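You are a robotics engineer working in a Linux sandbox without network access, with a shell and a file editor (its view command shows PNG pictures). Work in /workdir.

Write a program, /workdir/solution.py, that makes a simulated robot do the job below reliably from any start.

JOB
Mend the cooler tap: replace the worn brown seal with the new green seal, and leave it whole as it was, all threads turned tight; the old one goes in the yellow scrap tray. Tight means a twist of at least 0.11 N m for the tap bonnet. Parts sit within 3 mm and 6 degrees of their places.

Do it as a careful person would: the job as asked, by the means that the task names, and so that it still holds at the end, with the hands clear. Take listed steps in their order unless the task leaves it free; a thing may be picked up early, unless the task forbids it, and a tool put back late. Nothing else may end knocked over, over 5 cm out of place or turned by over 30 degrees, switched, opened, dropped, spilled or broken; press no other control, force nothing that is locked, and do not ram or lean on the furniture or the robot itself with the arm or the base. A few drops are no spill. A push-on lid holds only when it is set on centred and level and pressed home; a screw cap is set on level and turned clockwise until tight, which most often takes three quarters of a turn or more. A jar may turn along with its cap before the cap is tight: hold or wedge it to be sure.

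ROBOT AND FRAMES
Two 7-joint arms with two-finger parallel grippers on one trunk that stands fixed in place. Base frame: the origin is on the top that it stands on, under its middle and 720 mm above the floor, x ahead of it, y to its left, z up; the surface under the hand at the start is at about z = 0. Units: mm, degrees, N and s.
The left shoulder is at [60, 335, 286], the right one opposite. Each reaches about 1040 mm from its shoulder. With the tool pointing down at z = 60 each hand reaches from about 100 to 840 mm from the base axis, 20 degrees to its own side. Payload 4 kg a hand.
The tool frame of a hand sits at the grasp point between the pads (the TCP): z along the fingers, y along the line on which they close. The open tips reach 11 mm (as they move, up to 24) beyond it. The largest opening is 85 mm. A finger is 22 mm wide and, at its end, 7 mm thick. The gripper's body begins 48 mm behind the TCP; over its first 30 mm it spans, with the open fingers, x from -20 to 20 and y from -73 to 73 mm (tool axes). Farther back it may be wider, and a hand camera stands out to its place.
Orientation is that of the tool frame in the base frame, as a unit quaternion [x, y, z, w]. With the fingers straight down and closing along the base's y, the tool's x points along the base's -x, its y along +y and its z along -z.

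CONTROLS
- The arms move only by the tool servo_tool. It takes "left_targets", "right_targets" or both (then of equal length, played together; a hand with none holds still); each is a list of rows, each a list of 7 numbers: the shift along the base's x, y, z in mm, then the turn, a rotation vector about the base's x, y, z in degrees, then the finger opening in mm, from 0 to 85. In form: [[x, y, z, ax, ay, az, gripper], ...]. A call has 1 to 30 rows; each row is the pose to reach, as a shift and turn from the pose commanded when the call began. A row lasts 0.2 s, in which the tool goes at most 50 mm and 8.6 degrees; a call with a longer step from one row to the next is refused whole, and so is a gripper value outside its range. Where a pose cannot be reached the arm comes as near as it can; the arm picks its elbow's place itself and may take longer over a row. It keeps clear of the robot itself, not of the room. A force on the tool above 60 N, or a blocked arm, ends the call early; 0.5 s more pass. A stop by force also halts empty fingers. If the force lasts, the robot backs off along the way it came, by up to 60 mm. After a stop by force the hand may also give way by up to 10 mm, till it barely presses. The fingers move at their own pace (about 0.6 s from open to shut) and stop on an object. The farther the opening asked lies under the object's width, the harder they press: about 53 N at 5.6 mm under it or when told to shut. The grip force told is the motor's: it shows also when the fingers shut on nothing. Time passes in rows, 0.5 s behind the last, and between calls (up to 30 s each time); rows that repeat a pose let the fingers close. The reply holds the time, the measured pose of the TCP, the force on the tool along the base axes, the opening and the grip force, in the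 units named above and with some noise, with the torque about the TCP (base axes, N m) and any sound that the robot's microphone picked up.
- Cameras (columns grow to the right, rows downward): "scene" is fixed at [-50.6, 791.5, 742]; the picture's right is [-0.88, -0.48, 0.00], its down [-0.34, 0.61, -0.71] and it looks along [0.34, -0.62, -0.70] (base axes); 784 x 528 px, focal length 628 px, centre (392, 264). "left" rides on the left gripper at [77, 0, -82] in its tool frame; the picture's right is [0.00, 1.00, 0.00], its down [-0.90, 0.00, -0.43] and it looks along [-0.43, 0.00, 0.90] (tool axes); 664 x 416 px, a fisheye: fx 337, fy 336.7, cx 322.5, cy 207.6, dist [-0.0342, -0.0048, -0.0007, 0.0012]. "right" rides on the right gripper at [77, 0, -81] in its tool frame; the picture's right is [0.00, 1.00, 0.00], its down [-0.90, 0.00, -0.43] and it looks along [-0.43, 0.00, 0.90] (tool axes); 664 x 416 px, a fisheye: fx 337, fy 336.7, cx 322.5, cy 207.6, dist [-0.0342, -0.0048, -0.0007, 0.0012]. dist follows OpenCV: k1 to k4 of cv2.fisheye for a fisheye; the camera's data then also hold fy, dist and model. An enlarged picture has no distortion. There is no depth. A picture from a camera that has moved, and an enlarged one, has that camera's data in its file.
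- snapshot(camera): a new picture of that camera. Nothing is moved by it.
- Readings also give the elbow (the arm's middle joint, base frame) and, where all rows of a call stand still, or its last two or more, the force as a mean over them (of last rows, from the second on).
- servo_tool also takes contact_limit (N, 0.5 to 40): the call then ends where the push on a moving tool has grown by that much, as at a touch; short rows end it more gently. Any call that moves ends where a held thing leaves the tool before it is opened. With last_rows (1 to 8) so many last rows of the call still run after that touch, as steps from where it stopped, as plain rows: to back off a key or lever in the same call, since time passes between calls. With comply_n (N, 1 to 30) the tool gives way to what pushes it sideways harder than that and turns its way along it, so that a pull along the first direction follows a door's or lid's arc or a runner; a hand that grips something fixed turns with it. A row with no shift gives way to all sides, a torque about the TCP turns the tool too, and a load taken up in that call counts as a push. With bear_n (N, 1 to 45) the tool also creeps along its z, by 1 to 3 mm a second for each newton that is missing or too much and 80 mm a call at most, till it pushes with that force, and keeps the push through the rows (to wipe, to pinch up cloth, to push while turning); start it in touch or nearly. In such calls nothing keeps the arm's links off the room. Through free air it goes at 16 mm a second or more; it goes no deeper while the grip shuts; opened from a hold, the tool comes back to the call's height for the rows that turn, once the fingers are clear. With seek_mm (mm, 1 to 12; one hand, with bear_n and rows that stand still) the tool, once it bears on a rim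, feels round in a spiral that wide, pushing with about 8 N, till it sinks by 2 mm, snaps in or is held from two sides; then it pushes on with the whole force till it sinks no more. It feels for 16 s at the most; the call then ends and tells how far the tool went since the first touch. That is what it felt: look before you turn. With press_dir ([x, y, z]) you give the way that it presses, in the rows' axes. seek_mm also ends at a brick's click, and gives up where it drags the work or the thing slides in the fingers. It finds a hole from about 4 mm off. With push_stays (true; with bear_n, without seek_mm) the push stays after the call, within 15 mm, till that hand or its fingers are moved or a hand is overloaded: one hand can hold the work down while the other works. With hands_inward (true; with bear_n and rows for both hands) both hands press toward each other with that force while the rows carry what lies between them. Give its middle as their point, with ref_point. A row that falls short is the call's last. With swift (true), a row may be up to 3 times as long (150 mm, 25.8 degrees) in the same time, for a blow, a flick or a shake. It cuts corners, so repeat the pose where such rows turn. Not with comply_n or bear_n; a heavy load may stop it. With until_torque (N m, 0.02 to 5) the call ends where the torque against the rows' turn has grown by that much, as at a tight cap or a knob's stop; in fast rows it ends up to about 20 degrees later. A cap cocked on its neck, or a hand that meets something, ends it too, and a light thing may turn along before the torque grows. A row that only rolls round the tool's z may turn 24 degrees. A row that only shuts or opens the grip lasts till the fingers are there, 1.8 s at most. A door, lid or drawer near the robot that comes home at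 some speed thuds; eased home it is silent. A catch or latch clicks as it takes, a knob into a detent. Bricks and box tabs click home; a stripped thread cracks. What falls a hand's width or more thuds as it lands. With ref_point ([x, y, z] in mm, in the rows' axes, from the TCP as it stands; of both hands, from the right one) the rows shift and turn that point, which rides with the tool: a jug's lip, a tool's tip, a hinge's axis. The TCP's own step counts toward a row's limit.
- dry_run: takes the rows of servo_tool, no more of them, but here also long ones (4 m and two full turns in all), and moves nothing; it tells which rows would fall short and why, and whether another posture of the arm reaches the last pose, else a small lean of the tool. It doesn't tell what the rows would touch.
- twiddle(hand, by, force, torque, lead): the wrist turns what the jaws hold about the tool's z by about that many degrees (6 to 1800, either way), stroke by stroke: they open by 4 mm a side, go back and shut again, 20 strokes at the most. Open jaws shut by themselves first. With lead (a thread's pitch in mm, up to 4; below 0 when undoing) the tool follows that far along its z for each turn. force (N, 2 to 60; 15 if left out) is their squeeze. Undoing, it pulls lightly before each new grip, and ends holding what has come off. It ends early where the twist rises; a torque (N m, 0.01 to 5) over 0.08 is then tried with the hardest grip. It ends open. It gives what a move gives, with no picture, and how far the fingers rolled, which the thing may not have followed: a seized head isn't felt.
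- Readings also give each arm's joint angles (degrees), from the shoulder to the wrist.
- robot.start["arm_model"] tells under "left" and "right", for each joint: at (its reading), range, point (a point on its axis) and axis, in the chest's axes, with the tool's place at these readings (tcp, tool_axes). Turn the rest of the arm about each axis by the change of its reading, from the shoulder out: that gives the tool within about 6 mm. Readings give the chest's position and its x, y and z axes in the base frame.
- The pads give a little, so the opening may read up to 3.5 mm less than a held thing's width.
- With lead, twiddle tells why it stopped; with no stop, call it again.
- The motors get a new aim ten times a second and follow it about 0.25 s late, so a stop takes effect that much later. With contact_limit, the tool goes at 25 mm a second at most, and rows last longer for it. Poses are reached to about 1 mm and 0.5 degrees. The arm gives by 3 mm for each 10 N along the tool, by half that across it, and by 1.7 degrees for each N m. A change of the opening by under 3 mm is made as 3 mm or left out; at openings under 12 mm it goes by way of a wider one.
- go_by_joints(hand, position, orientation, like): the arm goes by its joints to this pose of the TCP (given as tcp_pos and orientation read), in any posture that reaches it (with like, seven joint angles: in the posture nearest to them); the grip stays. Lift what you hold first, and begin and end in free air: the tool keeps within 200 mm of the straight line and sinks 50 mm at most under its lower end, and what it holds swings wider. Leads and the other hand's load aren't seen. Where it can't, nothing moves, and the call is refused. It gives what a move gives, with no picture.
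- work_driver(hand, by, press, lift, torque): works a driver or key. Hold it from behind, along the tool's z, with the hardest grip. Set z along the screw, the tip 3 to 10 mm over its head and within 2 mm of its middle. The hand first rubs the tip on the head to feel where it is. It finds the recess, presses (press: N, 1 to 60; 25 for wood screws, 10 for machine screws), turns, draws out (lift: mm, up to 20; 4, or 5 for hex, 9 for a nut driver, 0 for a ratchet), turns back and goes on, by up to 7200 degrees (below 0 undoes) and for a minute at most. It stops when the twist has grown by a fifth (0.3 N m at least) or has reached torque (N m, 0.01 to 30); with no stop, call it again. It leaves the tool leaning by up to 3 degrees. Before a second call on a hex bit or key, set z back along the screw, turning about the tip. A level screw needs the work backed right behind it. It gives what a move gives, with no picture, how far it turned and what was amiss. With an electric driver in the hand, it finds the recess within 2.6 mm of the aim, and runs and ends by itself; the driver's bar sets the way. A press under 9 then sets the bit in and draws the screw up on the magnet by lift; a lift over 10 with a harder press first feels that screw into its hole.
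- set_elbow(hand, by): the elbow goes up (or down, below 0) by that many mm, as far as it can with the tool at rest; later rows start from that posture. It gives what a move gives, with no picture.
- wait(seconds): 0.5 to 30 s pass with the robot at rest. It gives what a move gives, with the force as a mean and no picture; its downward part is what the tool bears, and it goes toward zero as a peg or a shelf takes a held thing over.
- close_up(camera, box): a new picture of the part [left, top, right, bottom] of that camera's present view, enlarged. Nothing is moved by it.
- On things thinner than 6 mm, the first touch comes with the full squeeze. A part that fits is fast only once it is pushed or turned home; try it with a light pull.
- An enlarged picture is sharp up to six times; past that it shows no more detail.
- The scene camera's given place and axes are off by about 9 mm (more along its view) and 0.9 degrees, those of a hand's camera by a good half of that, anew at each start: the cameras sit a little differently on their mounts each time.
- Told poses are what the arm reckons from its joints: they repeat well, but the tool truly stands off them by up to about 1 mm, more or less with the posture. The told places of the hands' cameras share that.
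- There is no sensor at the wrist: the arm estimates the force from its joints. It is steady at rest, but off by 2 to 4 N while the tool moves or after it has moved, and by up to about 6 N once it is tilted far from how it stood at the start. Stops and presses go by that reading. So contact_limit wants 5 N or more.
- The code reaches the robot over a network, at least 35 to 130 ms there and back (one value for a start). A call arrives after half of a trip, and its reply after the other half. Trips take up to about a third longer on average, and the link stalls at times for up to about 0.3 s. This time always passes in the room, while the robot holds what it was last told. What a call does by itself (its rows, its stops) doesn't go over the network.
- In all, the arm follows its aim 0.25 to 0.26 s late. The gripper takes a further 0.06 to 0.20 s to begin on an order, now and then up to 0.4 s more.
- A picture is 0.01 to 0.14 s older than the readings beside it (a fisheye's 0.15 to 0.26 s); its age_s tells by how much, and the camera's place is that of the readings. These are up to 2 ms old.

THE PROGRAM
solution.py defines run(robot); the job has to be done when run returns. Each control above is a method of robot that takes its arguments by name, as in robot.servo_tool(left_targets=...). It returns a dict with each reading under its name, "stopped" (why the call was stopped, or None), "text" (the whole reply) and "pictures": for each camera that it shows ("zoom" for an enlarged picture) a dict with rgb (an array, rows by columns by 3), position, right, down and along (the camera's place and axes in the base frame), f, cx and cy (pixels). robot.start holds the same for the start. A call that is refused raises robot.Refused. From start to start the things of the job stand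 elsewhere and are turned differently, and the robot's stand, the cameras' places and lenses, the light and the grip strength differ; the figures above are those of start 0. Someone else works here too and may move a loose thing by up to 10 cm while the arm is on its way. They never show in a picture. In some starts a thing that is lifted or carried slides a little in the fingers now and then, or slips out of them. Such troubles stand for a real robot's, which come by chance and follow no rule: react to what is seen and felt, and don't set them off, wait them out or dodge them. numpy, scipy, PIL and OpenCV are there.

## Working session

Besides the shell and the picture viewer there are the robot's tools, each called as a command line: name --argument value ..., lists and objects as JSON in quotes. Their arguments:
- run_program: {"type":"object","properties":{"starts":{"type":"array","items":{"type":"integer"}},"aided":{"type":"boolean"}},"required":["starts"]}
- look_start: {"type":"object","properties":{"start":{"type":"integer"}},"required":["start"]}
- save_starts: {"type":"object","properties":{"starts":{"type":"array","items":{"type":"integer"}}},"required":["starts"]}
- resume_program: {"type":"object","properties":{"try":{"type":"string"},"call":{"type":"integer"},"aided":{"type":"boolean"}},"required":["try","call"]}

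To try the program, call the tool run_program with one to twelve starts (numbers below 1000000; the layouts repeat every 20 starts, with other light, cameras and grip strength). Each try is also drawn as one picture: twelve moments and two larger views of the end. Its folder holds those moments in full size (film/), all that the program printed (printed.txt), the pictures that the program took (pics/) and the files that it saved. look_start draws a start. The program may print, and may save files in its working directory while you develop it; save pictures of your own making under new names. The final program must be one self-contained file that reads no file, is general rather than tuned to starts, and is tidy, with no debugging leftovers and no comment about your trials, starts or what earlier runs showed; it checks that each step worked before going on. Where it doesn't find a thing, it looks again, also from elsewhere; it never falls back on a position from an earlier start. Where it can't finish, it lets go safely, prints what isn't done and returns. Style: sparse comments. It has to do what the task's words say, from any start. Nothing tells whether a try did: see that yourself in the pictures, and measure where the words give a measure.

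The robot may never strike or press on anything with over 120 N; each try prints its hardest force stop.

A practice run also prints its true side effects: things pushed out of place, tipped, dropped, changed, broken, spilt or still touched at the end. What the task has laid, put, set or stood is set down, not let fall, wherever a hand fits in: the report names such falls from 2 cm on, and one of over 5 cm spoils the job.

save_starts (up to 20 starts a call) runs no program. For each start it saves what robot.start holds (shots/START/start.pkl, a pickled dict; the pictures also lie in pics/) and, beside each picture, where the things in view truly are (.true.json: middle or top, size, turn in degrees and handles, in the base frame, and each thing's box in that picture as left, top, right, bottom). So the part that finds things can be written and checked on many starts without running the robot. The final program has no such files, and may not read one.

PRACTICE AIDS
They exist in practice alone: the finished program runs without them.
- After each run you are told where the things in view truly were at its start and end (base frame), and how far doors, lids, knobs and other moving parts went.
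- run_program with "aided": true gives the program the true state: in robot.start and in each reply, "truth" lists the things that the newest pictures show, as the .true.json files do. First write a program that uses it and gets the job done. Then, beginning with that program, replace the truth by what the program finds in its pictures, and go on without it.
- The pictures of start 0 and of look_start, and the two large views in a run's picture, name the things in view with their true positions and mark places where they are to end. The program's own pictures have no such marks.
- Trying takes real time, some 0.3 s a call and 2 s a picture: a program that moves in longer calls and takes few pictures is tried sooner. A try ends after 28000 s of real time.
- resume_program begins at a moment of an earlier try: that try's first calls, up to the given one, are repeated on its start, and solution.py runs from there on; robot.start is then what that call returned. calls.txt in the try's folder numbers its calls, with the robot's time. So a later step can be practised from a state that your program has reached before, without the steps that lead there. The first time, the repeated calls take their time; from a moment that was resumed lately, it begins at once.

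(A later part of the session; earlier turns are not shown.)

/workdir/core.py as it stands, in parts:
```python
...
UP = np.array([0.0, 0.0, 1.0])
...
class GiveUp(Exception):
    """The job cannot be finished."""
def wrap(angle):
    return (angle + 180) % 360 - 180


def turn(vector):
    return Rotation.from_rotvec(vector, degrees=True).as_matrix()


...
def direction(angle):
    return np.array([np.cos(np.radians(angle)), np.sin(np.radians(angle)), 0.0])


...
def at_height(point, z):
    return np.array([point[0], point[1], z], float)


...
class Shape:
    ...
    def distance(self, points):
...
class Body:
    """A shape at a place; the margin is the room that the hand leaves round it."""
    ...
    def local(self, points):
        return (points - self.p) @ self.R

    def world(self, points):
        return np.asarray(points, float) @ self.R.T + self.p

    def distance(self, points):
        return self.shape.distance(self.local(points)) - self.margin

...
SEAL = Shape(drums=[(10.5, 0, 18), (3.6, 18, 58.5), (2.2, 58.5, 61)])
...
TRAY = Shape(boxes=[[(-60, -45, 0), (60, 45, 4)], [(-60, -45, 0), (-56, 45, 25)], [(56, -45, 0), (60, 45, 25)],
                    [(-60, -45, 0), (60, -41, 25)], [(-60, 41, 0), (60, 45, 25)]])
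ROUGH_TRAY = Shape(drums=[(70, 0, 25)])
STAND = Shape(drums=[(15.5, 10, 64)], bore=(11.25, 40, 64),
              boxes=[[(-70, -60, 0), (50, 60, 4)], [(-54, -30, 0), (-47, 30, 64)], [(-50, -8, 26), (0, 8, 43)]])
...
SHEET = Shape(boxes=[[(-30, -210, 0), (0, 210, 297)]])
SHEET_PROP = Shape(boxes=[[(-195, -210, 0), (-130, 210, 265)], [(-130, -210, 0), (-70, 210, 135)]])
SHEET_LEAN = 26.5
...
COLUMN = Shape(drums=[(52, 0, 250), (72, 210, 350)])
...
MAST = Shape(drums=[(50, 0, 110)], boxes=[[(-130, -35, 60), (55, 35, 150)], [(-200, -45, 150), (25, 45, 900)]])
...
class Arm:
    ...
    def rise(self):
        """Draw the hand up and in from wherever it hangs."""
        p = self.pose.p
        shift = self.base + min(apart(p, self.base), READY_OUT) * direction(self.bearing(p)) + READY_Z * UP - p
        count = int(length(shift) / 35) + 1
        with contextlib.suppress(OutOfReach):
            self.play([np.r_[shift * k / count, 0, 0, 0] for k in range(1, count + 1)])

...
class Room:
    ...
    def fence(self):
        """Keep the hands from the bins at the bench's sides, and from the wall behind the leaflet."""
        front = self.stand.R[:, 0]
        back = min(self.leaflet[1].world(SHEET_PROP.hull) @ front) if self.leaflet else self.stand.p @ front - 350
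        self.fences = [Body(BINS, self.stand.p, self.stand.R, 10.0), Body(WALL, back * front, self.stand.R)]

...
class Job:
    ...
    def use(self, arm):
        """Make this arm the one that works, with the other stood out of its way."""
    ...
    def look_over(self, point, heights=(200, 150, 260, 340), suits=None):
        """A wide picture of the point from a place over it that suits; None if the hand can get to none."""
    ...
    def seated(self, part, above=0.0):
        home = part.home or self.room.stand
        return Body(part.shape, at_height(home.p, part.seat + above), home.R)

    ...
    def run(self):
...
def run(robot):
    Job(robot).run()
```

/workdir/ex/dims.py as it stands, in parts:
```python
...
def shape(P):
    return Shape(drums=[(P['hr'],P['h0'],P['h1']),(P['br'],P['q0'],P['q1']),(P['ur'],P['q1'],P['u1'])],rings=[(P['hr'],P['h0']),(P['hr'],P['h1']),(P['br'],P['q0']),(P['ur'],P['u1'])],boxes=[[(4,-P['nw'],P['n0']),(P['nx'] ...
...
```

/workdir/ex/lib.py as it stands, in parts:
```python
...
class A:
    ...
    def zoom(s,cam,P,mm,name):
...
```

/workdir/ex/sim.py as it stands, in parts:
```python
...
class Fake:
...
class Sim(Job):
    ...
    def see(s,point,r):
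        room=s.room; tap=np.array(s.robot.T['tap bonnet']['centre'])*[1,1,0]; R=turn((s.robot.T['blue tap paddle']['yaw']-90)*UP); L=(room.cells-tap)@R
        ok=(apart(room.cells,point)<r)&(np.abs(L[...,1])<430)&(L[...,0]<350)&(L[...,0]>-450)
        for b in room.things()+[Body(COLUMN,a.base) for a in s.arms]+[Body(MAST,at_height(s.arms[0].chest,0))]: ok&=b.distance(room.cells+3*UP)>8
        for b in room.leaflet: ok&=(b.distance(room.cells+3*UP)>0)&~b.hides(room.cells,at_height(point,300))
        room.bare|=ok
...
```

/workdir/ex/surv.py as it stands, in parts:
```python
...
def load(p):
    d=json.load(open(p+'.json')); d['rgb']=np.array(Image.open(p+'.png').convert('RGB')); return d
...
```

View /workdir/runs/033_start215/film.png

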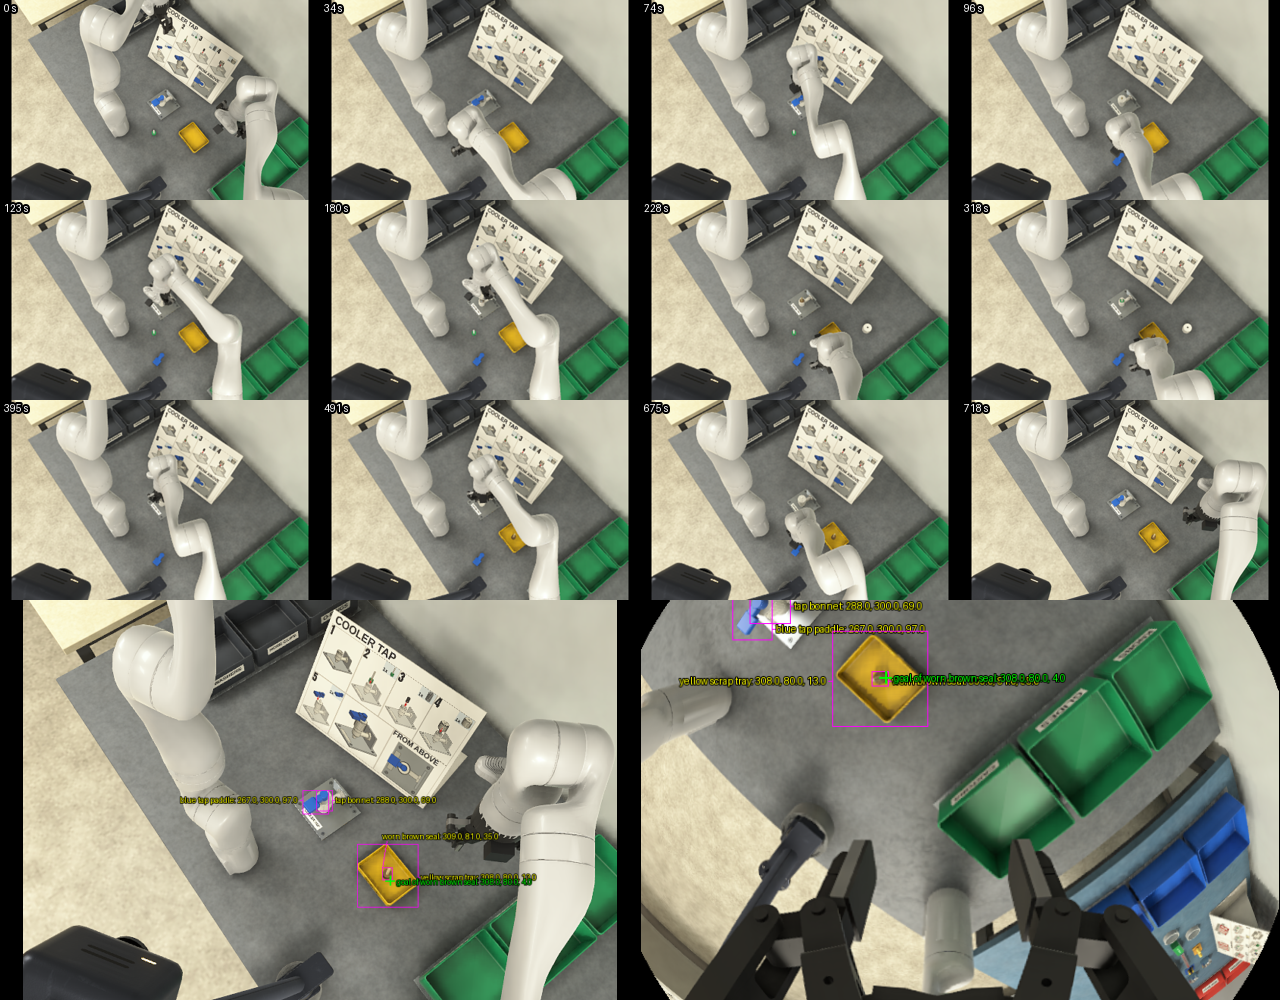

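```bash
cd /workdir && ls runs/033_start215/pics | grep png | tail -22 | tr '\n' ' '; python3 - <<'E'
import cv2,glob,numpy as np
fs=[f for f in sorted(glob.glob('/workdir/runs/033_start215/pics/*zoom.png')) if int(f.split('/')[-1][:3])>=300]
ims=[]
for f in fs:
    im=cv2.resize(cv2.imread(f),(400,400)); cv2.putText(im,f.split('/')[-1],(5,20),0,.6,(0,0,255),2); ims.append(im)
while len(ims)%4: ims.append(np.zeros_like(ims[0]))
cv2.imwrite('/workdir/m0.png',np.vstack([np.hstack(ims[i:i+4]) for i in range(0,len(ims),4)]))
E
```

```text
332_right.png 333_zoom.png 338_right.png 339_zoom.png 342_right.png 343_zoom.png 367_right.png 368_zoom.png 382_right.png 388_right.png 389_zoom.png 392_right.png 393_zoom.png 420_right.png 421_zoom.png 434_right.png 440_right.png 441_zoom.png 445_right.png 446_zoom.png 468_right.png 469_zoom.png 
```

View /workdir/m0.png

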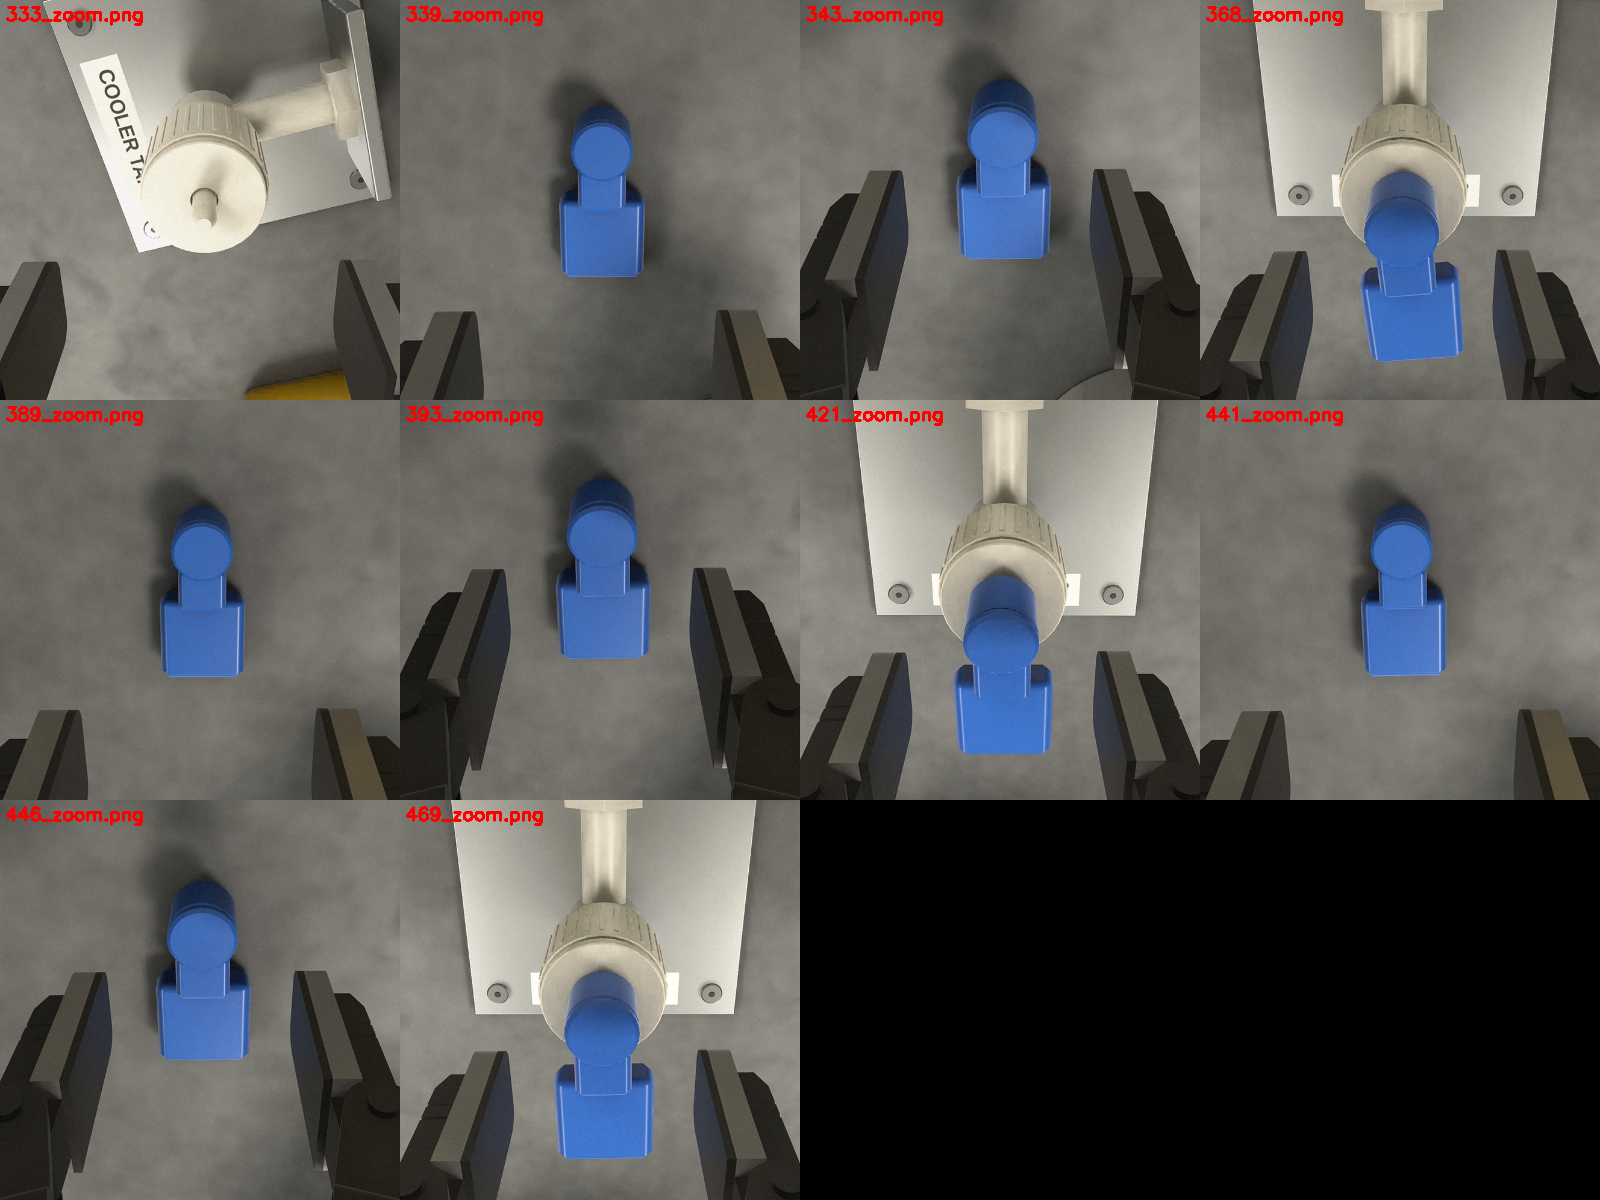

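```bash
cd /workdir/ex && cat > lay.py <<'E'
from sim import *
for n in range(20):
    T=Fake(n).T; p=np.array(T['tap bonnet']['centre'])*[1,1,0]; yaw=T['blue tap paddle']['yaw']-90; R=turn(yaw*UP)
    def L(k):
        t=T.get(k); return t and (((np.array(t['centre'])-p)@R)[:2].round().tolist(), wrap(t['yaw']-yaw-90))
    S=Fake(n).start
    print(n,p[:2],yaw,'seal',L('new green seal'),'tray',L('yellow scrap tray'),'leaf',L('cooler tap leaflet'),'hands',np.round(S['left_tcp_pos']),np.round(S['right_tcp_pos']))
E
python3 lay.py
```

```text
0 [238. 300.] -180.0 seal ([43.0, -212.0], -7.0) tray ([-20.0, 220.0], 0.0) leaf ([-196.0, -102.0], 6.0) hands [374. 503. 329.] [372.  57. 335.]
1 [188.   0.] -180.0 seal ([-11.0, -183.0], -137.0) tray ([-20.0, 220.0], 0.0) leaf ([-344.0, 87.0], 1.0) hands [426. 172. 350.] [ 429. -166.  279.]
2 [350. -62.] -90.0 seal ([-29.0, 94.0], -104.0) tray ([-20.0, 220.0], 0.0) leaf ([-291.0, 51.0], 16.0) hands [445. 116. 326.] [ 411. -205.  378.]
3 [350. -62.] -90.0 seal ([-83.0, -175.0], 116.0) tray ([-20.0, 220.0], 0.0) leaf ([-275.0, 83.0], -15.0) hands [440. 136. 285.] [ 455. -298.  281.]
4 [238. 300.] -180.0 seal ([76.0, -153.0], -108.0) tray ([-20.0, 220.0], 0.0) leaf ([-198.0, -97.0], -4.0) hands [440. 632. 318.] [374.  44. 332.]
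5 [288. 300.] -180.0 seal ([82.0, -114.0], -118.0) tray ([-20.0, 220.0], 0.0) leaf ([-238.0, -96.0], 18.0) hands [434. 452. 386.] [376.  22. 355.]
6 [288. 300.] -180.0 seal ([-118.0, -29.0], -160.0) tray ([-20.0, 220.0], 0.0) leaf ([-279.0, -37.0], -3.0) hands [410. 475. 280.] [372.  54. 277.]
7 [ 238. -350.] -180.0 seal ([-153.0, -183.0], -35.0) tray ([-20.0, 220.0], 0.0) leaf ([-291.0, -70.0], -1.0) hands [543. -12. 290.] [ 433. -453.  384.]
8 [288. 300.] -180.0 seal ([189.0, 85.0], -176.0) tray ([-20.0, 220.0], 0.0) leaf ([-289.0, -67.0], -16.0) hands [337. 468. 372.] [376.  13. 332.]
9 [188.   0.] -180.0 seal ([-8.0, -195.0], 60.0) tray ([-20.0, 220.0], 0.0) leaf ([-338.0, 112.0], -3.0) hands [439. 138. 296.] [ 431. -164.  287.]
10 [ 288. -200.] -180.0 seal ([63.0, -211.0], -160.0) tray None leaf ([-221.0, -72.0], 17.0) hands [541. -52. 302.] [ 501. -561.  278.]
11 [350. -62.] -90.0 seal ([21.0, -185.0], 141.0) tray ([-20.0, 220.0], 0.0) leaf ([-264.0, -13.0], 2.0) hands [446. 114. 296.] [ 465. -280.  336.]
12 [350. -62.] -90.0 seal ([105.0, 8.0], -79.0) tray ([-20.0, 220.0], 0.0) leaf ([-236.0, 100.0], 11.0) hands [538.  78. 336.] [ 397. -234.  382.]
13 [350. -62.] -90.0 seal ([-8.0, -116.0], 153.0) tray ([-20.0, 220.0], 0.0) leaf ([-298.0, 117.0], -18.0) hands [361. 105. 356.] [ 367. -277.  351.]
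14 [238. 300.] -180.0 seal ([119.0, 24.0], -34.0) tray ([-20.0, 220.0], 0.0) leaf ([-260.0, 16.0], -18.0) hands [450. 550. 358.] [373.  52. 302.]
15 [288. 300.] -180.0 seal ([116.0, 94.0], -122.0) tray ([-20.0, 220.0], 0.0) leaf ([-246.0, -85.0], 13.0) hands [388. 551. 386.] [375.  36. 256.]
16 [350. -62.] -90.0 seal ([126.0, 10.0], -52.0) tray ([-20.0, 220.0], 0.0) leaf ([-310.0, 123.0], -21.0) hands [362. 106. 368.] [ 463. -386.  332.]
17 [188.   0.] -180.0 seal ([-15.0, -181.0], -149.0) tray ([-20.0, 220.0], 0.0) leaf ([-282.0, 119.0], -20.0) hands [439. 135. 308.] [ 429. -167.  311.]
18 [350. -62.] -90.0 seal ([-40.0, -127.0], -98.0) tray ([-20.0, 220.0], 0.0) leaf ([-259.0, 65.0], 15.0) hands [369.  72. 350.] [ 465. -282.  329.]
19 [288. 300.] -180.0 seal ([-55.0, -161.0], 49.0) tray ([-20.0, 220.0], 0.0) leaf ([-308.0, 41.0], -2.0) hands [415. 470. 324.] [376.  10. 376.]
```

```bash
cd /workdir/ex && cat > synth.py <<'E'
"""planning on made-up layouts"""
from sim import *
STANDS=[(238,300,180),(288,300,180),(188,0,180),(350,-62,-90),(238,-350,180),(288,-200,180),
 (188,150,180),(188,-150,180),(238,0,180),(238,-300,180),(288,-300,180),(288,0,180),(338,0,180),(338,300,180),(238,200,180),(238,-200,180),(238,350,180),(288,-350,180),(288,200,180),
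 (350,62,90),(300,-62,-90),(400,-62,-90),(350,-12,-90),(350,-162,-90),(450,-62,-90),(350,162,90),(388,-100,180),(438,100,180)]
class Syn(Sim):
    def __init__(s,k,seed):
        super().__init__(1); rng=np.random.default_rng(seed*1000+k); x,y,yaw=STANDS[k]; p=np.array([x,y,0.]); R=turn(yaw*UP); room=s.room
        room.stand=Body(STAND,p,R); s.robot.T={'tap bonnet':dict(centre=[x,y,69]),'blue tap paddle':dict(yaw=yaw+90)}
        fixed=[Body(COLUMN,a.base) for a in s.arms]+[Body(MAST,at_height(s.arms[0].chest,0))]
        def clear(b,O,g): 
            H=b.world(np.vstack([b.shape.hull,b.shape.hull*.5])); return all(o.shape.distance(o.local(H)).min()>g for o in O)
        tray=Body(TRAY,room.stand.world([-20,220,0]),turn((yaw+90)*UP))
        while not clear(tray,fixed+[room.stand],25) or room.stand.local(tray.p)[0]>150: tray=Body(TRAY,p+rng.uniform(120,220)*direction(rng.uniform(0,360)),turn(rng.uniform(0,360)*UP))
        for _ in range(999):
            a=yaw+rng.uniform(-21,21); Rl=turn(a*UP); foot=room.stand.world([rng.uniform(-345,-196),rng.uniform(-125,125),0])+97*direction(a)
            room.leaflet=[Body(SHEET,foot,Rl@turn([0,-SHEET_LEAN,0]),16.),Body(SHEET_PROP,foot,Rl,16.)]
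            if clear(tray,room.leaflet,20) and clear(room.stand,room.leaflet,20) and all(clear(b,fixed,30) for b in room.leaflet): break
        else: s.bad=True
        while 1:
            seal=Body(SEAL,p+rng.uniform(95,240)*direction(rng.uniform(0,360)))
            if clear(seal,fixed,50) and clear(seal,room.leaflet,50) and clear(seal,[tray,room.stand],30) and room.stand.local(seal.p)[0]<200 and (seal.p-foot)@Rl[:,0]>0: break
        s.true_tray=tray; s.seal=seal; s.desc=f'{STANDS[k]} seal {room.stand.local(seal.p)[:2].round()} leaf {room.stand.local(foot)[:2].round()}'
    def survey(s):
        room=s.room
        for arm in s.arms: arm.rise()
        for part in s.parts[:4]: part.on_tap,part.body=True,s.seated(part)
        room.fence(); room.tray=Body(ROUGH_TRAY,s.true_tray.p); s.new_seal.body=s.seal
        s.see(room.stand.p,600); s.worker=min(s.arms,key=s.unease); s.use(s.worker)
        if not s.look_over(room.stand.p,(210,250)): raise GiveUp('tap unseen')
def one(a):
    j=Syn(*a); t=time.time(); out=io.StringIO()
    with contextlib.redirect_stdout(out):
        try: j.run()
        except Trouble as e: print('Stopped TROUBLE',e)
    return a,j.desc,j.worker.name,[l[:90] for l in out.getvalue().split('\n') if l.startswith('Stopped')] or 'ok',len(j.moves),round(time.time()-t)
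if __name__=='__main__':
    from multiprocessing import Pool
    seeds=range(int(sys.argv[1]),int(sys.argv[2])); ks=[int(a) for a in sys.argv[3:]] or range(len(STANDS))
    for r in Pool(2).imap(one,[(k,s) for k in ks for s in seeds]): print(*r,flush=True)
E
timeout 560 python3 synth.py 0 2 > /tmp/syn.txt 2>&1; grep -c " ok " /tmp/syn.txt; grep -v " ok " /tmp/syn.txt
```

```text
54
(17, 0) (288, -350, 180) seal [ -32. -145.] leaf [-227.   39.] left ['Stopped: the hand cannot reach the paddle on the tap. Not done: pull the paddle, unscrew t'] 0 1
(17, 1) (288, -350, 180) seal [ -82. -114.] leaf [-238.  -14.] left ['Stopped: the hand cannot reach the paddle on the tap. Not done: pull the paddle, unscrew t'] 0 1
```

```bash
cd /workdir/ex && (timeout 3000 python3 synth.py 2 22 0 1 2 3 4 5 > /tmp/syn2.txt 2>&1; timeout 3000 python3 synth.py 2 7 6 7 8 9 10 11 12 13 14 15 16 18 19 20 21 22 23 24 25 26 27 > /tmp/syn3.txt 2>&1); for f in /tmp/syn2.txt /tmp/syn3.txt; do grep -c " ok " $f; grep -v " ok " $f; done
```

```text
Still running in the background as job /tmp/bash_jobs.1000/679b0922f71f (pid 6350).
```

```bash
cat /tmp/bash_jobs.1000/679b0922f71f/stdout /tmp/bash_jobs.1000/679b0922f71f/stderr; wc -l /tmp/syn2.txt /tmp/syn3.txt
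```

```text
120
105
  120 /tmp/syn2.txt
  105 /tmp/syn3.txt
  225 total
```

run_program --starts '[224,225,226,227,228,229,230,231,232,233,234,235]' --aided false

```text
start 224: the program ran to its end; ended at 664 s after 383 calls; force stops 0; side effects: none; picture: runs/034_start224/film.png
truly, at the start (base frame, mm): new green seal middle [162.0, 453.0, 31.0], turned 162.0 degrees; tap bonnet middle [238.0, 300.0, 69.0], turned -90.0 degrees; blue tap paddle middle [217.0, 300.0, 97.0], turned -90.0 degrees; yellow scrap tray inside top [258.0, 80.0, 4.0], turned -90.0 degrees; yellow scrap tray middle [258.0, 80.0, 13.0], turned -90.0 degrees; cooler tap leaflet middle [436.0, 397.0, 133.0], turned -94.0 degrees; thing middle [429.0, -221.0, 43.0], turned 180.0 degrees; thing middle [428.0, 821.0, 42.0], turned 180.0 degrees; thing middle [606.0, 822.0, 43.0], turned 180.0 degrees; thing middle [605.0, -219.0, 44.0], turned 180.0 degrees
truly, at the end (base frame, mm): new green seal middle [239.0, 300.0, 71.0], turned -39.0 degrees; tap bonnet middle [238.0, 300.0, 69.0], turned 9.0 degrees; blue tap paddle middle [217.0, 300.0, 97.0], turned -90.0 degrees; worn brown seal middle [258.0, 80.0, 35.0], turned -105.0 degrees; yellow scrap tray inside top [258.0, 80.0, 4.0], turned -90.0 degrees; yellow scrap tray middle [258.0, 80.0, 13.0], turned -90.0 degrees
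done: find the tap
done: pull the paddle
done: unscrew the bonnet
done: take the spring out
done: scrap the worn seal
done: put the new seal in
done: put the spring in
the bonnet withstands 0.29 N m
done: screw the bonnet tight
done: press the paddle on

start 225: the program ran to its end; ended at 623 s after 368 calls; force stops 0; side effects: none; picture: runs/034_start225/film.png
truly, at the start (base frame, mm): new green seal middle [206.0, 414.0, 31.0], turned 152.0 degrees; tap bonnet middle [288.0, 300.0, 69.0], turned -90.0 degrees; blue tap paddle middle [267.0, 300.0, 97.0], turned -90.0 degrees; yellow scrap tray inside top [308.0, 80.0, 4.0], turned -90.0 degrees; cooler tap leaflet middle [526.0, 396.0, 133.0], turned -72.0 degrees; yellow scrap tray middle [308.0, 80.0, 13.0], turned -90.0 degrees; thing middle [479.0, -221.0, 43.0], turned 180.0 degrees
truly, at the end (base frame, mm): new green seal middle [289.0, 300.0, 71.0], turned 60.0 degrees; tap bonnet middle [288.0, 300.0, 69.0], turned 2.0 degrees; blue tap paddle middle [267.0, 300.0, 97.0], turned -90.0 degrees; worn brown seal middle [309.0, 80.0, 35.0], turned -103.0 degrees; yellow scrap tray inside top [308.0, 80.0, 4.0], turned -90.0 degrees; yellow scrap tray middle [308.0, 80.0, 13.0], turned -90.0 degrees
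done: find the tap
done: pull the paddle
done: unscrew the bonnet
done: take the spring out
done: scrap the worn seal
done: put the new seal in
done: put the spring in
the bonnet withstands 0.60 N m
done: screw the bonnet tight
done: press the paddle on

start 226: the program ran to its end; ended at 603 s after 369 calls; force stops 0; side effects: none; picture: runs/034_start226/film.png
truly, at the start (base frame, mm): new green seal middle [406.0, 329.0, 31.0], turned 110.0 degrees; tap bonnet middle [288.0, 300.0, 69.0], turned -90.0 degrees; blue tap paddle middle [267.0, 300.0, 97.0], turned -90.0 degrees; yellow scrap tray inside top [308.0, 80.0, 4.0], turned -90.0 degrees; yellow scrap tray middle [308.0, 80.0, 13.0], turned -90.0 degrees; cooler tap leaflet middle [567.0, 337.0, 133.0], turned -93.0 degrees; thing middle [479.0, -221.0, 43.0], turned 180.0 degrees
truly, at the end (base frame, mm): new green seal middle [289.0, 300.0, 71.0], turned -161.0 degrees; tap bonnet middle [288.0, 300.0, 69.0], turned -29.0 degrees; blue tap paddle middle [267.0, 300.0, 97.0], turned -90.0 degrees; worn brown seal middle [309.0, 81.0, 35.0], turned -104.0 degrees; yellow scrap tray inside top [308.0, 80.0, 4.0], turned -90.0 degrees; yellow scrap tray middle [308.0, 80.0, 13.0], turned -90.0 degrees
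done: find the tap
done: pull the paddle
done: unscrew the bonnet
done: take the spring out
done: scrap the worn seal
done: put the new seal in
done: put the spring in
the bonnet withstands 0.56 N m
done: screw the bonnet tight
done: press the paddle on

start 227: the program ran to its end; ended at 299 s after 179 calls; force stops 0; side effects: none; picture: runs/034_start227/film.png
truly, at the start (base frame, mm): new green seal middle [391.0, -167.0, 31.0], turned -125.0 degrees; tap bonnet middle [238.0, -350.0, 69.0], turned -90.0 degrees; blue tap paddle middle [217.0, -350.0, 97.0], turned -90.0 degrees; yellow scrap tray inside top [258.0, -570.0, 4.0], turned -90.0 degrees; yellow scrap tray middle [258.0, -570.0, 13.0], turned -90.0 degrees; cooler tap leaflet middle [529.0, -280.0, 133.0], turned -91.0 degrees; thing middle [429.0, -871.0, 43.0], turned 180.0 degrees; thing middle [428.0, 171.0, 42.0], turned 180.0 degrees; thing middle [606.0, 172.0, 43.0], turned 180.0 degrees; thing middle [605.0, -869.0, 44.0], turned 180.0 degrees
truly, at the end (base frame, mm): new green seal middle [391.0, -167.0, 31.0], turned -125.0 degrees; tap spring middle [140.0, -100.0, 12.0], turned -95.0 degrees; tap bonnet middle [260.0, -100.0, 17.0], turned 6.0 degrees; blue tap paddle middle [219.0, -200.0, 10.0], turned -90.0 degrees; worn brown seal middle [329.0, -469.0, 31.0], turned -91.0 degrees; yellow scrap tray inside top [258.0, -570.0, 4.0], turned -90.0 degrees; thing middle [428.0, 171.0, 42.0], turned 180.0 degrees
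done: find the tap
done: pull the paddle
done: unscrew the bonnet
done: take the spring out
Stopped: the scrap tray is not to be found. Not done: scrap the worn seal, put the new seal in, put the spring in, screw the bonnet tight, press the paddle on.

start 228: the program ran to its end; ended at 665 s after 412 calls; force stops 0; side effects: none; picture: runs/034_start228/film.png
truly, at the start (base frame, mm): new green seal middle [99.0, 215.0, 31.0], turned 94.0 degrees; tap bonnet middle [288.0, 300.0, 69.0], turned -90.0 degrees; blue tap paddle middle [267.0, 300.0, 97.0], turned -90.0 degrees; yellow scrap tray inside top [308.0, 80.0, 4.0], turned -90.0 degrees; yellow scrap tray middle [308.0, 80.0, 13.0], turned -90.0 degrees; cooler tap leaflet middle [577.0, 367.0, 133.0], turned -106.0 degrees; thing middle [479.0, -221.0, 43.0], turned 180.0 degrees; thing middle [655.0, -219.0, 44.0], turned 180.0 degrees
truly, at the end (base frame, mm): new green seal middle [288.0, 300.0, 71.0], turned 5.0 degrees; tap bonnet middle [288.0, 300.0, 69.0], turned -1.0 degrees; blue tap paddle middle [267.0, 300.0, 97.0], turned -91.0 degrees; worn brown seal middle [310.0, 81.0, 35.0], turned -104.0 degrees; yellow scrap tray inside top [308.0, 80.0, 4.0], turned -90.0 degrees; yellow scrap tray middle [308.0, 80.0, 13.0], turned -90.0 degrees
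done: find the tap
done: pull the paddle
done: unscrew the bonnet
done: take the spring out
done: scrap the worn seal
done: put the new seal in
the fingers missed the spring; trying again
done: put the spring in
the bonnet withstands 0.72 N m
done: screw the bonnet tight
done: press the paddle on

start 229: the program ran to its end; ended at 627 s after 387 calls; force stops 0; side effects: none; picture: runs/034_start229/film.png
truly, at the start (base frame, mm): new green seal middle [196.0, 195.0, 31.0], turned -30.0 degrees; tap bonnet middle [188.0, 0.0, 69.0], turned -90.0 degrees; blue tap paddle middle [167.0, 0.0, 97.0], turned -90.0 degrees; yellow scrap tray inside top [208.0, -220.0, 4.0], turned -90.0 degrees; cooler tap leaflet middle [526.0, -112.0, 133.0], turned -93.0 degrees; yellow scrap tray middle [208.0, -220.0, 13.0], turned -90.0 degrees
truly, at the end (base frame, mm): tap bonnet middle [188.0, 0.0, 69.0], turned -18.0 degrees; blue tap paddle middle [167.0, 0.0, 97.0], turned -89.0 degrees; worn brown seal middle [207.0, -221.0, 35.0], turned -91.0 degrees; yellow scrap tray inside top [208.0, -220.0, 4.0], turned -90.0 degrees
done: find the tap
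done: pull the paddle
done: unscrew the bonnet
done: take the spring out
done: scrap the worn seal
done: put the new seal in
done: put the spring in
the bonnet withstands 0.77 N m
done: screw the bonnet tight
done: press the paddle on

start 230: the program ran to its end; ended at 517 s after 315 calls; force stops 0; side effects: none; picture: runs/034_start230/film.png
truly, at the start (base frame, mm): new green seal middle [225.0, 11.0, 31.0], turned 110.0 degrees; tap bonnet middle [288.0, -200.0, 69.0], turned -90.0 degrees; blue tap paddle middle [267.0, -200.0, 97.0], turned -90.0 degrees; yellow scrap tray inside top [183.0, -132.0, 4.0], turned 67.0 degrees; cooler tap leaflet middle [509.0, -128.0, 133.0], turned -73.0 degrees; thing middle [479.0, -721.0, 43.0], turned 180.0 degrees
truly, at the end (base frame, mm): tap bonnet middle [288.0, -200.0, 69.0], turned 8.0 degrees; blue tap paddle middle [267.0, -200.0, 97.0], turned -91.0 degrees; worn brown seal middle [184.0, -132.0, 35.0], turned -104.0 degrees; yellow scrap tray inside top [183.0, -132.0, 4.0], turned 67.0 degrees; cooler tap leaflet middle [509.0, -128.0, 133.0], turned -73.0 degrees
done: find the tap
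done: pull the paddle
done: unscrew the bonnet
done: take the spring out
done: scrap the worn seal
done: put the new seal in
done: put the spring in
the bonnet withstands 0.71 N m
done: screw the bonnet tight
done: press the paddle on

start 231: the program ran to its end; ended at 505 s after 312 calls; force stops 0; side effects: none; picture: runs/034_start231/film.png
truly, at the start (base frame, mm): new green seal middle [165.0, -83.0, 31.0], turned 141.0 degrees; tap bonnet middle [350.0, -62.0, 69.0], turned 0.0 degrees; blue tap paddle middle [350.0, -83.0, 97.0], turned 0.0 degrees; yellow scrap tray inside top [570.0, -42.0, 4.0], turned 0.0 degrees; cooler tap leaflet middle [337.0, 202.0, 133.0], turned 2.0 degrees; yellow scrap tray middle [570.0, -42.0, 13.0], turned 0.0 degrees
truly, at the end (base frame, mm): new green seal middle [350.0, -62.0, 71.0], turned 127.0 degrees; tap bonnet middle [350.0, -62.0, 69.0], turned 91.0 degrees; blue tap paddle middle [349.0, -83.0, 97.0], turned -2.0 degrees; worn brown seal middle [571.0, -44.0, 35.0], turned -15.0 degrees; yellow scrap tray inside top [570.0, -42.0, 4.0], turned 0.0 degrees
done: find the tap
done: pull the paddle
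done: unscrew the bonnet
done: take the spring out
done: scrap the worn seal
done: put the new seal in
done: put the spring in
the bonnet withstands 0.95 N m
done: screw the bonnet tight
done: press the paddle on

start 232: the program ran to its end; ended at 511 s after 315 calls; force stops 0; side effects: none; picture: runs/034_start232/film.png
truly, at the start (base frame, mm): new green seal middle [358.0, -167.0, 31.0], turned -79.0 degrees; tap bonnet middle [350.0, -62.0, 69.0], turned 0.0 degrees; blue tap paddle middle [350.0, -83.0, 97.0], turned 0.0 degrees; yellow scrap tray inside top [570.0, -42.0, 4.0], turned 0.0 degrees; cooler tap leaflet middle [450.0, 174.0, 133.0], turned 11.0 degrees; yellow scrap tray middle [570.0, -42.0, 13.0], turned 0.0 degrees
truly, at the end (base frame, mm): new green seal middle [350.0, -62.0, 71.0], turned -63.0 degrees; tap bonnet middle [350.0, -62.0, 69.0], turned 89.0 degrees; blue tap paddle middle [351.0, -83.0, 97.0], turned 3.0 degrees; worn brown seal middle [570.0, -41.0, 35.0], turned -16.0 degrees; yellow scrap tray inside top [570.0, -42.0, 4.0], turned 0.0 degrees
done: find the tap
done: pull the paddle
done: unscrew the bonnet
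done: take the spring out
done: scrap the worn seal
done: put the new seal in
done: put the spring in
the bonnet withstands 0.76 N m
done: screw the bonnet tight
done: press the paddle on

start 233: the program ran to its end; ended at 523 s after 330 calls; force stops 0; side effects: none; picture: runs/034_start233/film.png
truly, at the start (base frame, mm): new green seal middle [234.0, -54.0, 31.0], turned 153.0 degrees; tap bonnet middle [350.0, -62.0, 69.0], turned 0.0 degrees; blue tap paddle middle [350.0, -83.0, 97.0], turned 0.0 degrees; yellow scrap tray inside top [570.0, -42.0, 4.0], turned 0.0 degrees; cooler tap leaflet middle [467.0, 236.0, 133.0], turned -18.0 degrees; yellow scrap tray middle [570.0, -42.0, 13.0], turned 0.0 degrees
truly, at the end (base frame, mm): new green seal middle [350.0, -62.0, 71.0], turned 138.0 degrees; tap bonnet middle [350.0, -62.0, 69.0], turned 104.0 degrees; blue tap paddle middle [350.0, -83.0, 97.0], turned 0.0 degrees; worn brown seal middle [570.0, -43.0, 35.0], turned -14.0 degrees; yellow scrap tray inside top [570.0, -42.0, 4.0], turned 0.0 degrees
done: find the tap
done: pull the paddle
done: unscrew the bonnet
done: take the spring out
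done: scrap the worn seal
done: put the new seal in
done: put the spring in
the bonnet withstands 0.38 N m
done: screw the bonnet tight
done: press the paddle on

start 234: the program ran to its end; ended at 597 s after 366 calls; force stops 0; side effects: none; picture: runs/034_start234/film.png
truly, at the start (base frame, mm): new green seal middle [119.0, 276.0, 31.0], turned -124.0 degrees; tap bonnet middle [238.0, 300.0, 69.0], turned -90.0 degrees; blue tap paddle middle [217.0, 300.0, 97.0], turned -90.0 degrees; yellow scrap tray inside top [258.0, 80.0, 4.0], turned -90.0 degrees; cooler tap leaflet middle [498.0, 284.0, 133.0], turned -108.0 degrees; yellow scrap tray middle [258.0, 80.0, 13.0], turned -90.0 degrees; thing middle [429.0, -221.0, 43.0], turned 180.0 degrees
truly, at the end (base frame, mm): new green seal middle [238.0, 300.0, 71.0], turned -4.0 degrees; tap bonnet middle [238.0, 300.0, 69.0], turned -37.0 degrees; blue tap paddle middle [217.0, 300.0, 97.0], turned -89.0 degrees; worn brown seal middle [257.0, 81.0, 35.0], turned -91.0 degrees; yellow scrap tray inside top [258.0, 80.0, 4.0], turned -90.0 degrees; yellow scrap tray middle [258.0, 80.0, 13.0], turned -90.0 degrees
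done: find the tap
done: pull the paddle
done: unscrew the bonnet
done: take the spring out
done: scrap the worn seal
done: put the new seal in
done: put the spring in
the bonnet withstands 0.74 N m
done: screw the bonnet tight
done: press the paddle on

start 235: the program ran to its end; ended at 619 s after 362 calls; force stops 0; side effects: none; picture: runs/034_start235/film.png
truly, at the start (base frame, mm): new green seal middle [172.0, 206.0, 31.0], turned 148.0 degrees; tap bonnet middle [288.0, 300.0, 69.0], turned -90.0 degrees; blue tap paddle middle [267.0, 300.0, 97.0], turned -90.0 degrees; yellow scrap tray inside top [308.0, 80.0, 4.0], turned -90.0 degrees; cooler tap leaflet middle [534.0, 385.0, 133.0], turned -77.0 degrees; yellow scrap tray middle [308.0, 80.0, 13.0], turned -90.0 degrees; thing middle [478.0, 821.0, 42.0], turned 180.0 degrees; thing middle [479.0, -221.0, 43.0], turned 180.0 degrees
truly, at the end (base frame, mm): new green seal middle [288.0, 300.0, 71.0], turned -140.0 degrees; tap bonnet middle [288.0, 300.0, 69.0], turned 16.0 degrees; blue tap paddle middle [267.0, 300.0, 97.0], turned -92.0 degrees; worn brown seal middle [307.0, 82.0, 35.0], turned -106.0 degrees; yellow scrap tray inside top [308.0, 80.0, 4.0], turned -90.0 degrees; yellow scrap tray middle [308.0, 80.0, 13.0], turned -90.0 degrees
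done: find the tap
done: pull the paddle
done: unscrew the bonnet
done: take the spring out
done: scrap the worn seal
done: put the new seal in
done: put the spring in
the bonnet withstands 0.48 N m
done: screw the bonnet tight
a part slipped out of the fingers; trying again
done: press the paddle on
```

```bash
cd /workdir; tail -62 runs/034_start227/calls.txt | awk '{printf "%s:%s ", $1,$4}'; echo; python3 - <<'E'
import cv2,glob,json,numpy as np
fs=[f for f in sorted(glob.glob('/workdir/runs/034_start227/pics/*.png'))][-12:]
ims=[]
for f in fs:
    im=cv2.resize(cv2.imread(f),(531,333)); j=json.load(open(f[:-3]+'json')); cv2.putText(im,f.split('/')[-1]+str(np.round(j['position'])),(5,20),0,.6,(0,0,255),2); ims.append(im)
cv2.imwrite('/workdir/m0.png',np.vstack([np.hstack(ims[i:i+3]) for i in range(0,len(ims),3)]))
E
```

```text
118:dry_run 119:servo_tool 120:servo_tool 121:snapshot 122:servo_tool 123:servo_tool 124:servo_tool 125:servo_tool 126:dry_run 127:servo_tool 128:servo_tool 129:servo_tool 130:servo_tool 131:servo_tool 132:snapshot 133:close_up 134:servo_tool 135:servo_tool 136:servo_tool 137:servo_tool 138:servo_tool 139:servo_tool 140:servo_tool 141:dry_run 142:servo_tool 143:servo_tool 144:snapshot 145:snapshot 146:snapshot 147:dry_run 148:servo_tool 149:servo_tool 150:snapshot 151:dry_run 152:servo_tool 153:servo_tool 154:snapshot 155:dry_run 156:servo_tool 157:servo_tool 158:snapshot 159:dry_run 160:servo_tool 161:set_elbow 162:servo_tool 163:snapshot 164:dry_run 165:servo_tool 166:servo_tool 167:snapshot 168:dry_run 169:servo_tool 170:servo_tool 171:snapshot 172:servo_tool 173:servo_tool 174:servo_tool 175:servo_tool 176:servo_tool 177:dry_run 178:servo_tool 179:set_elbow 
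```

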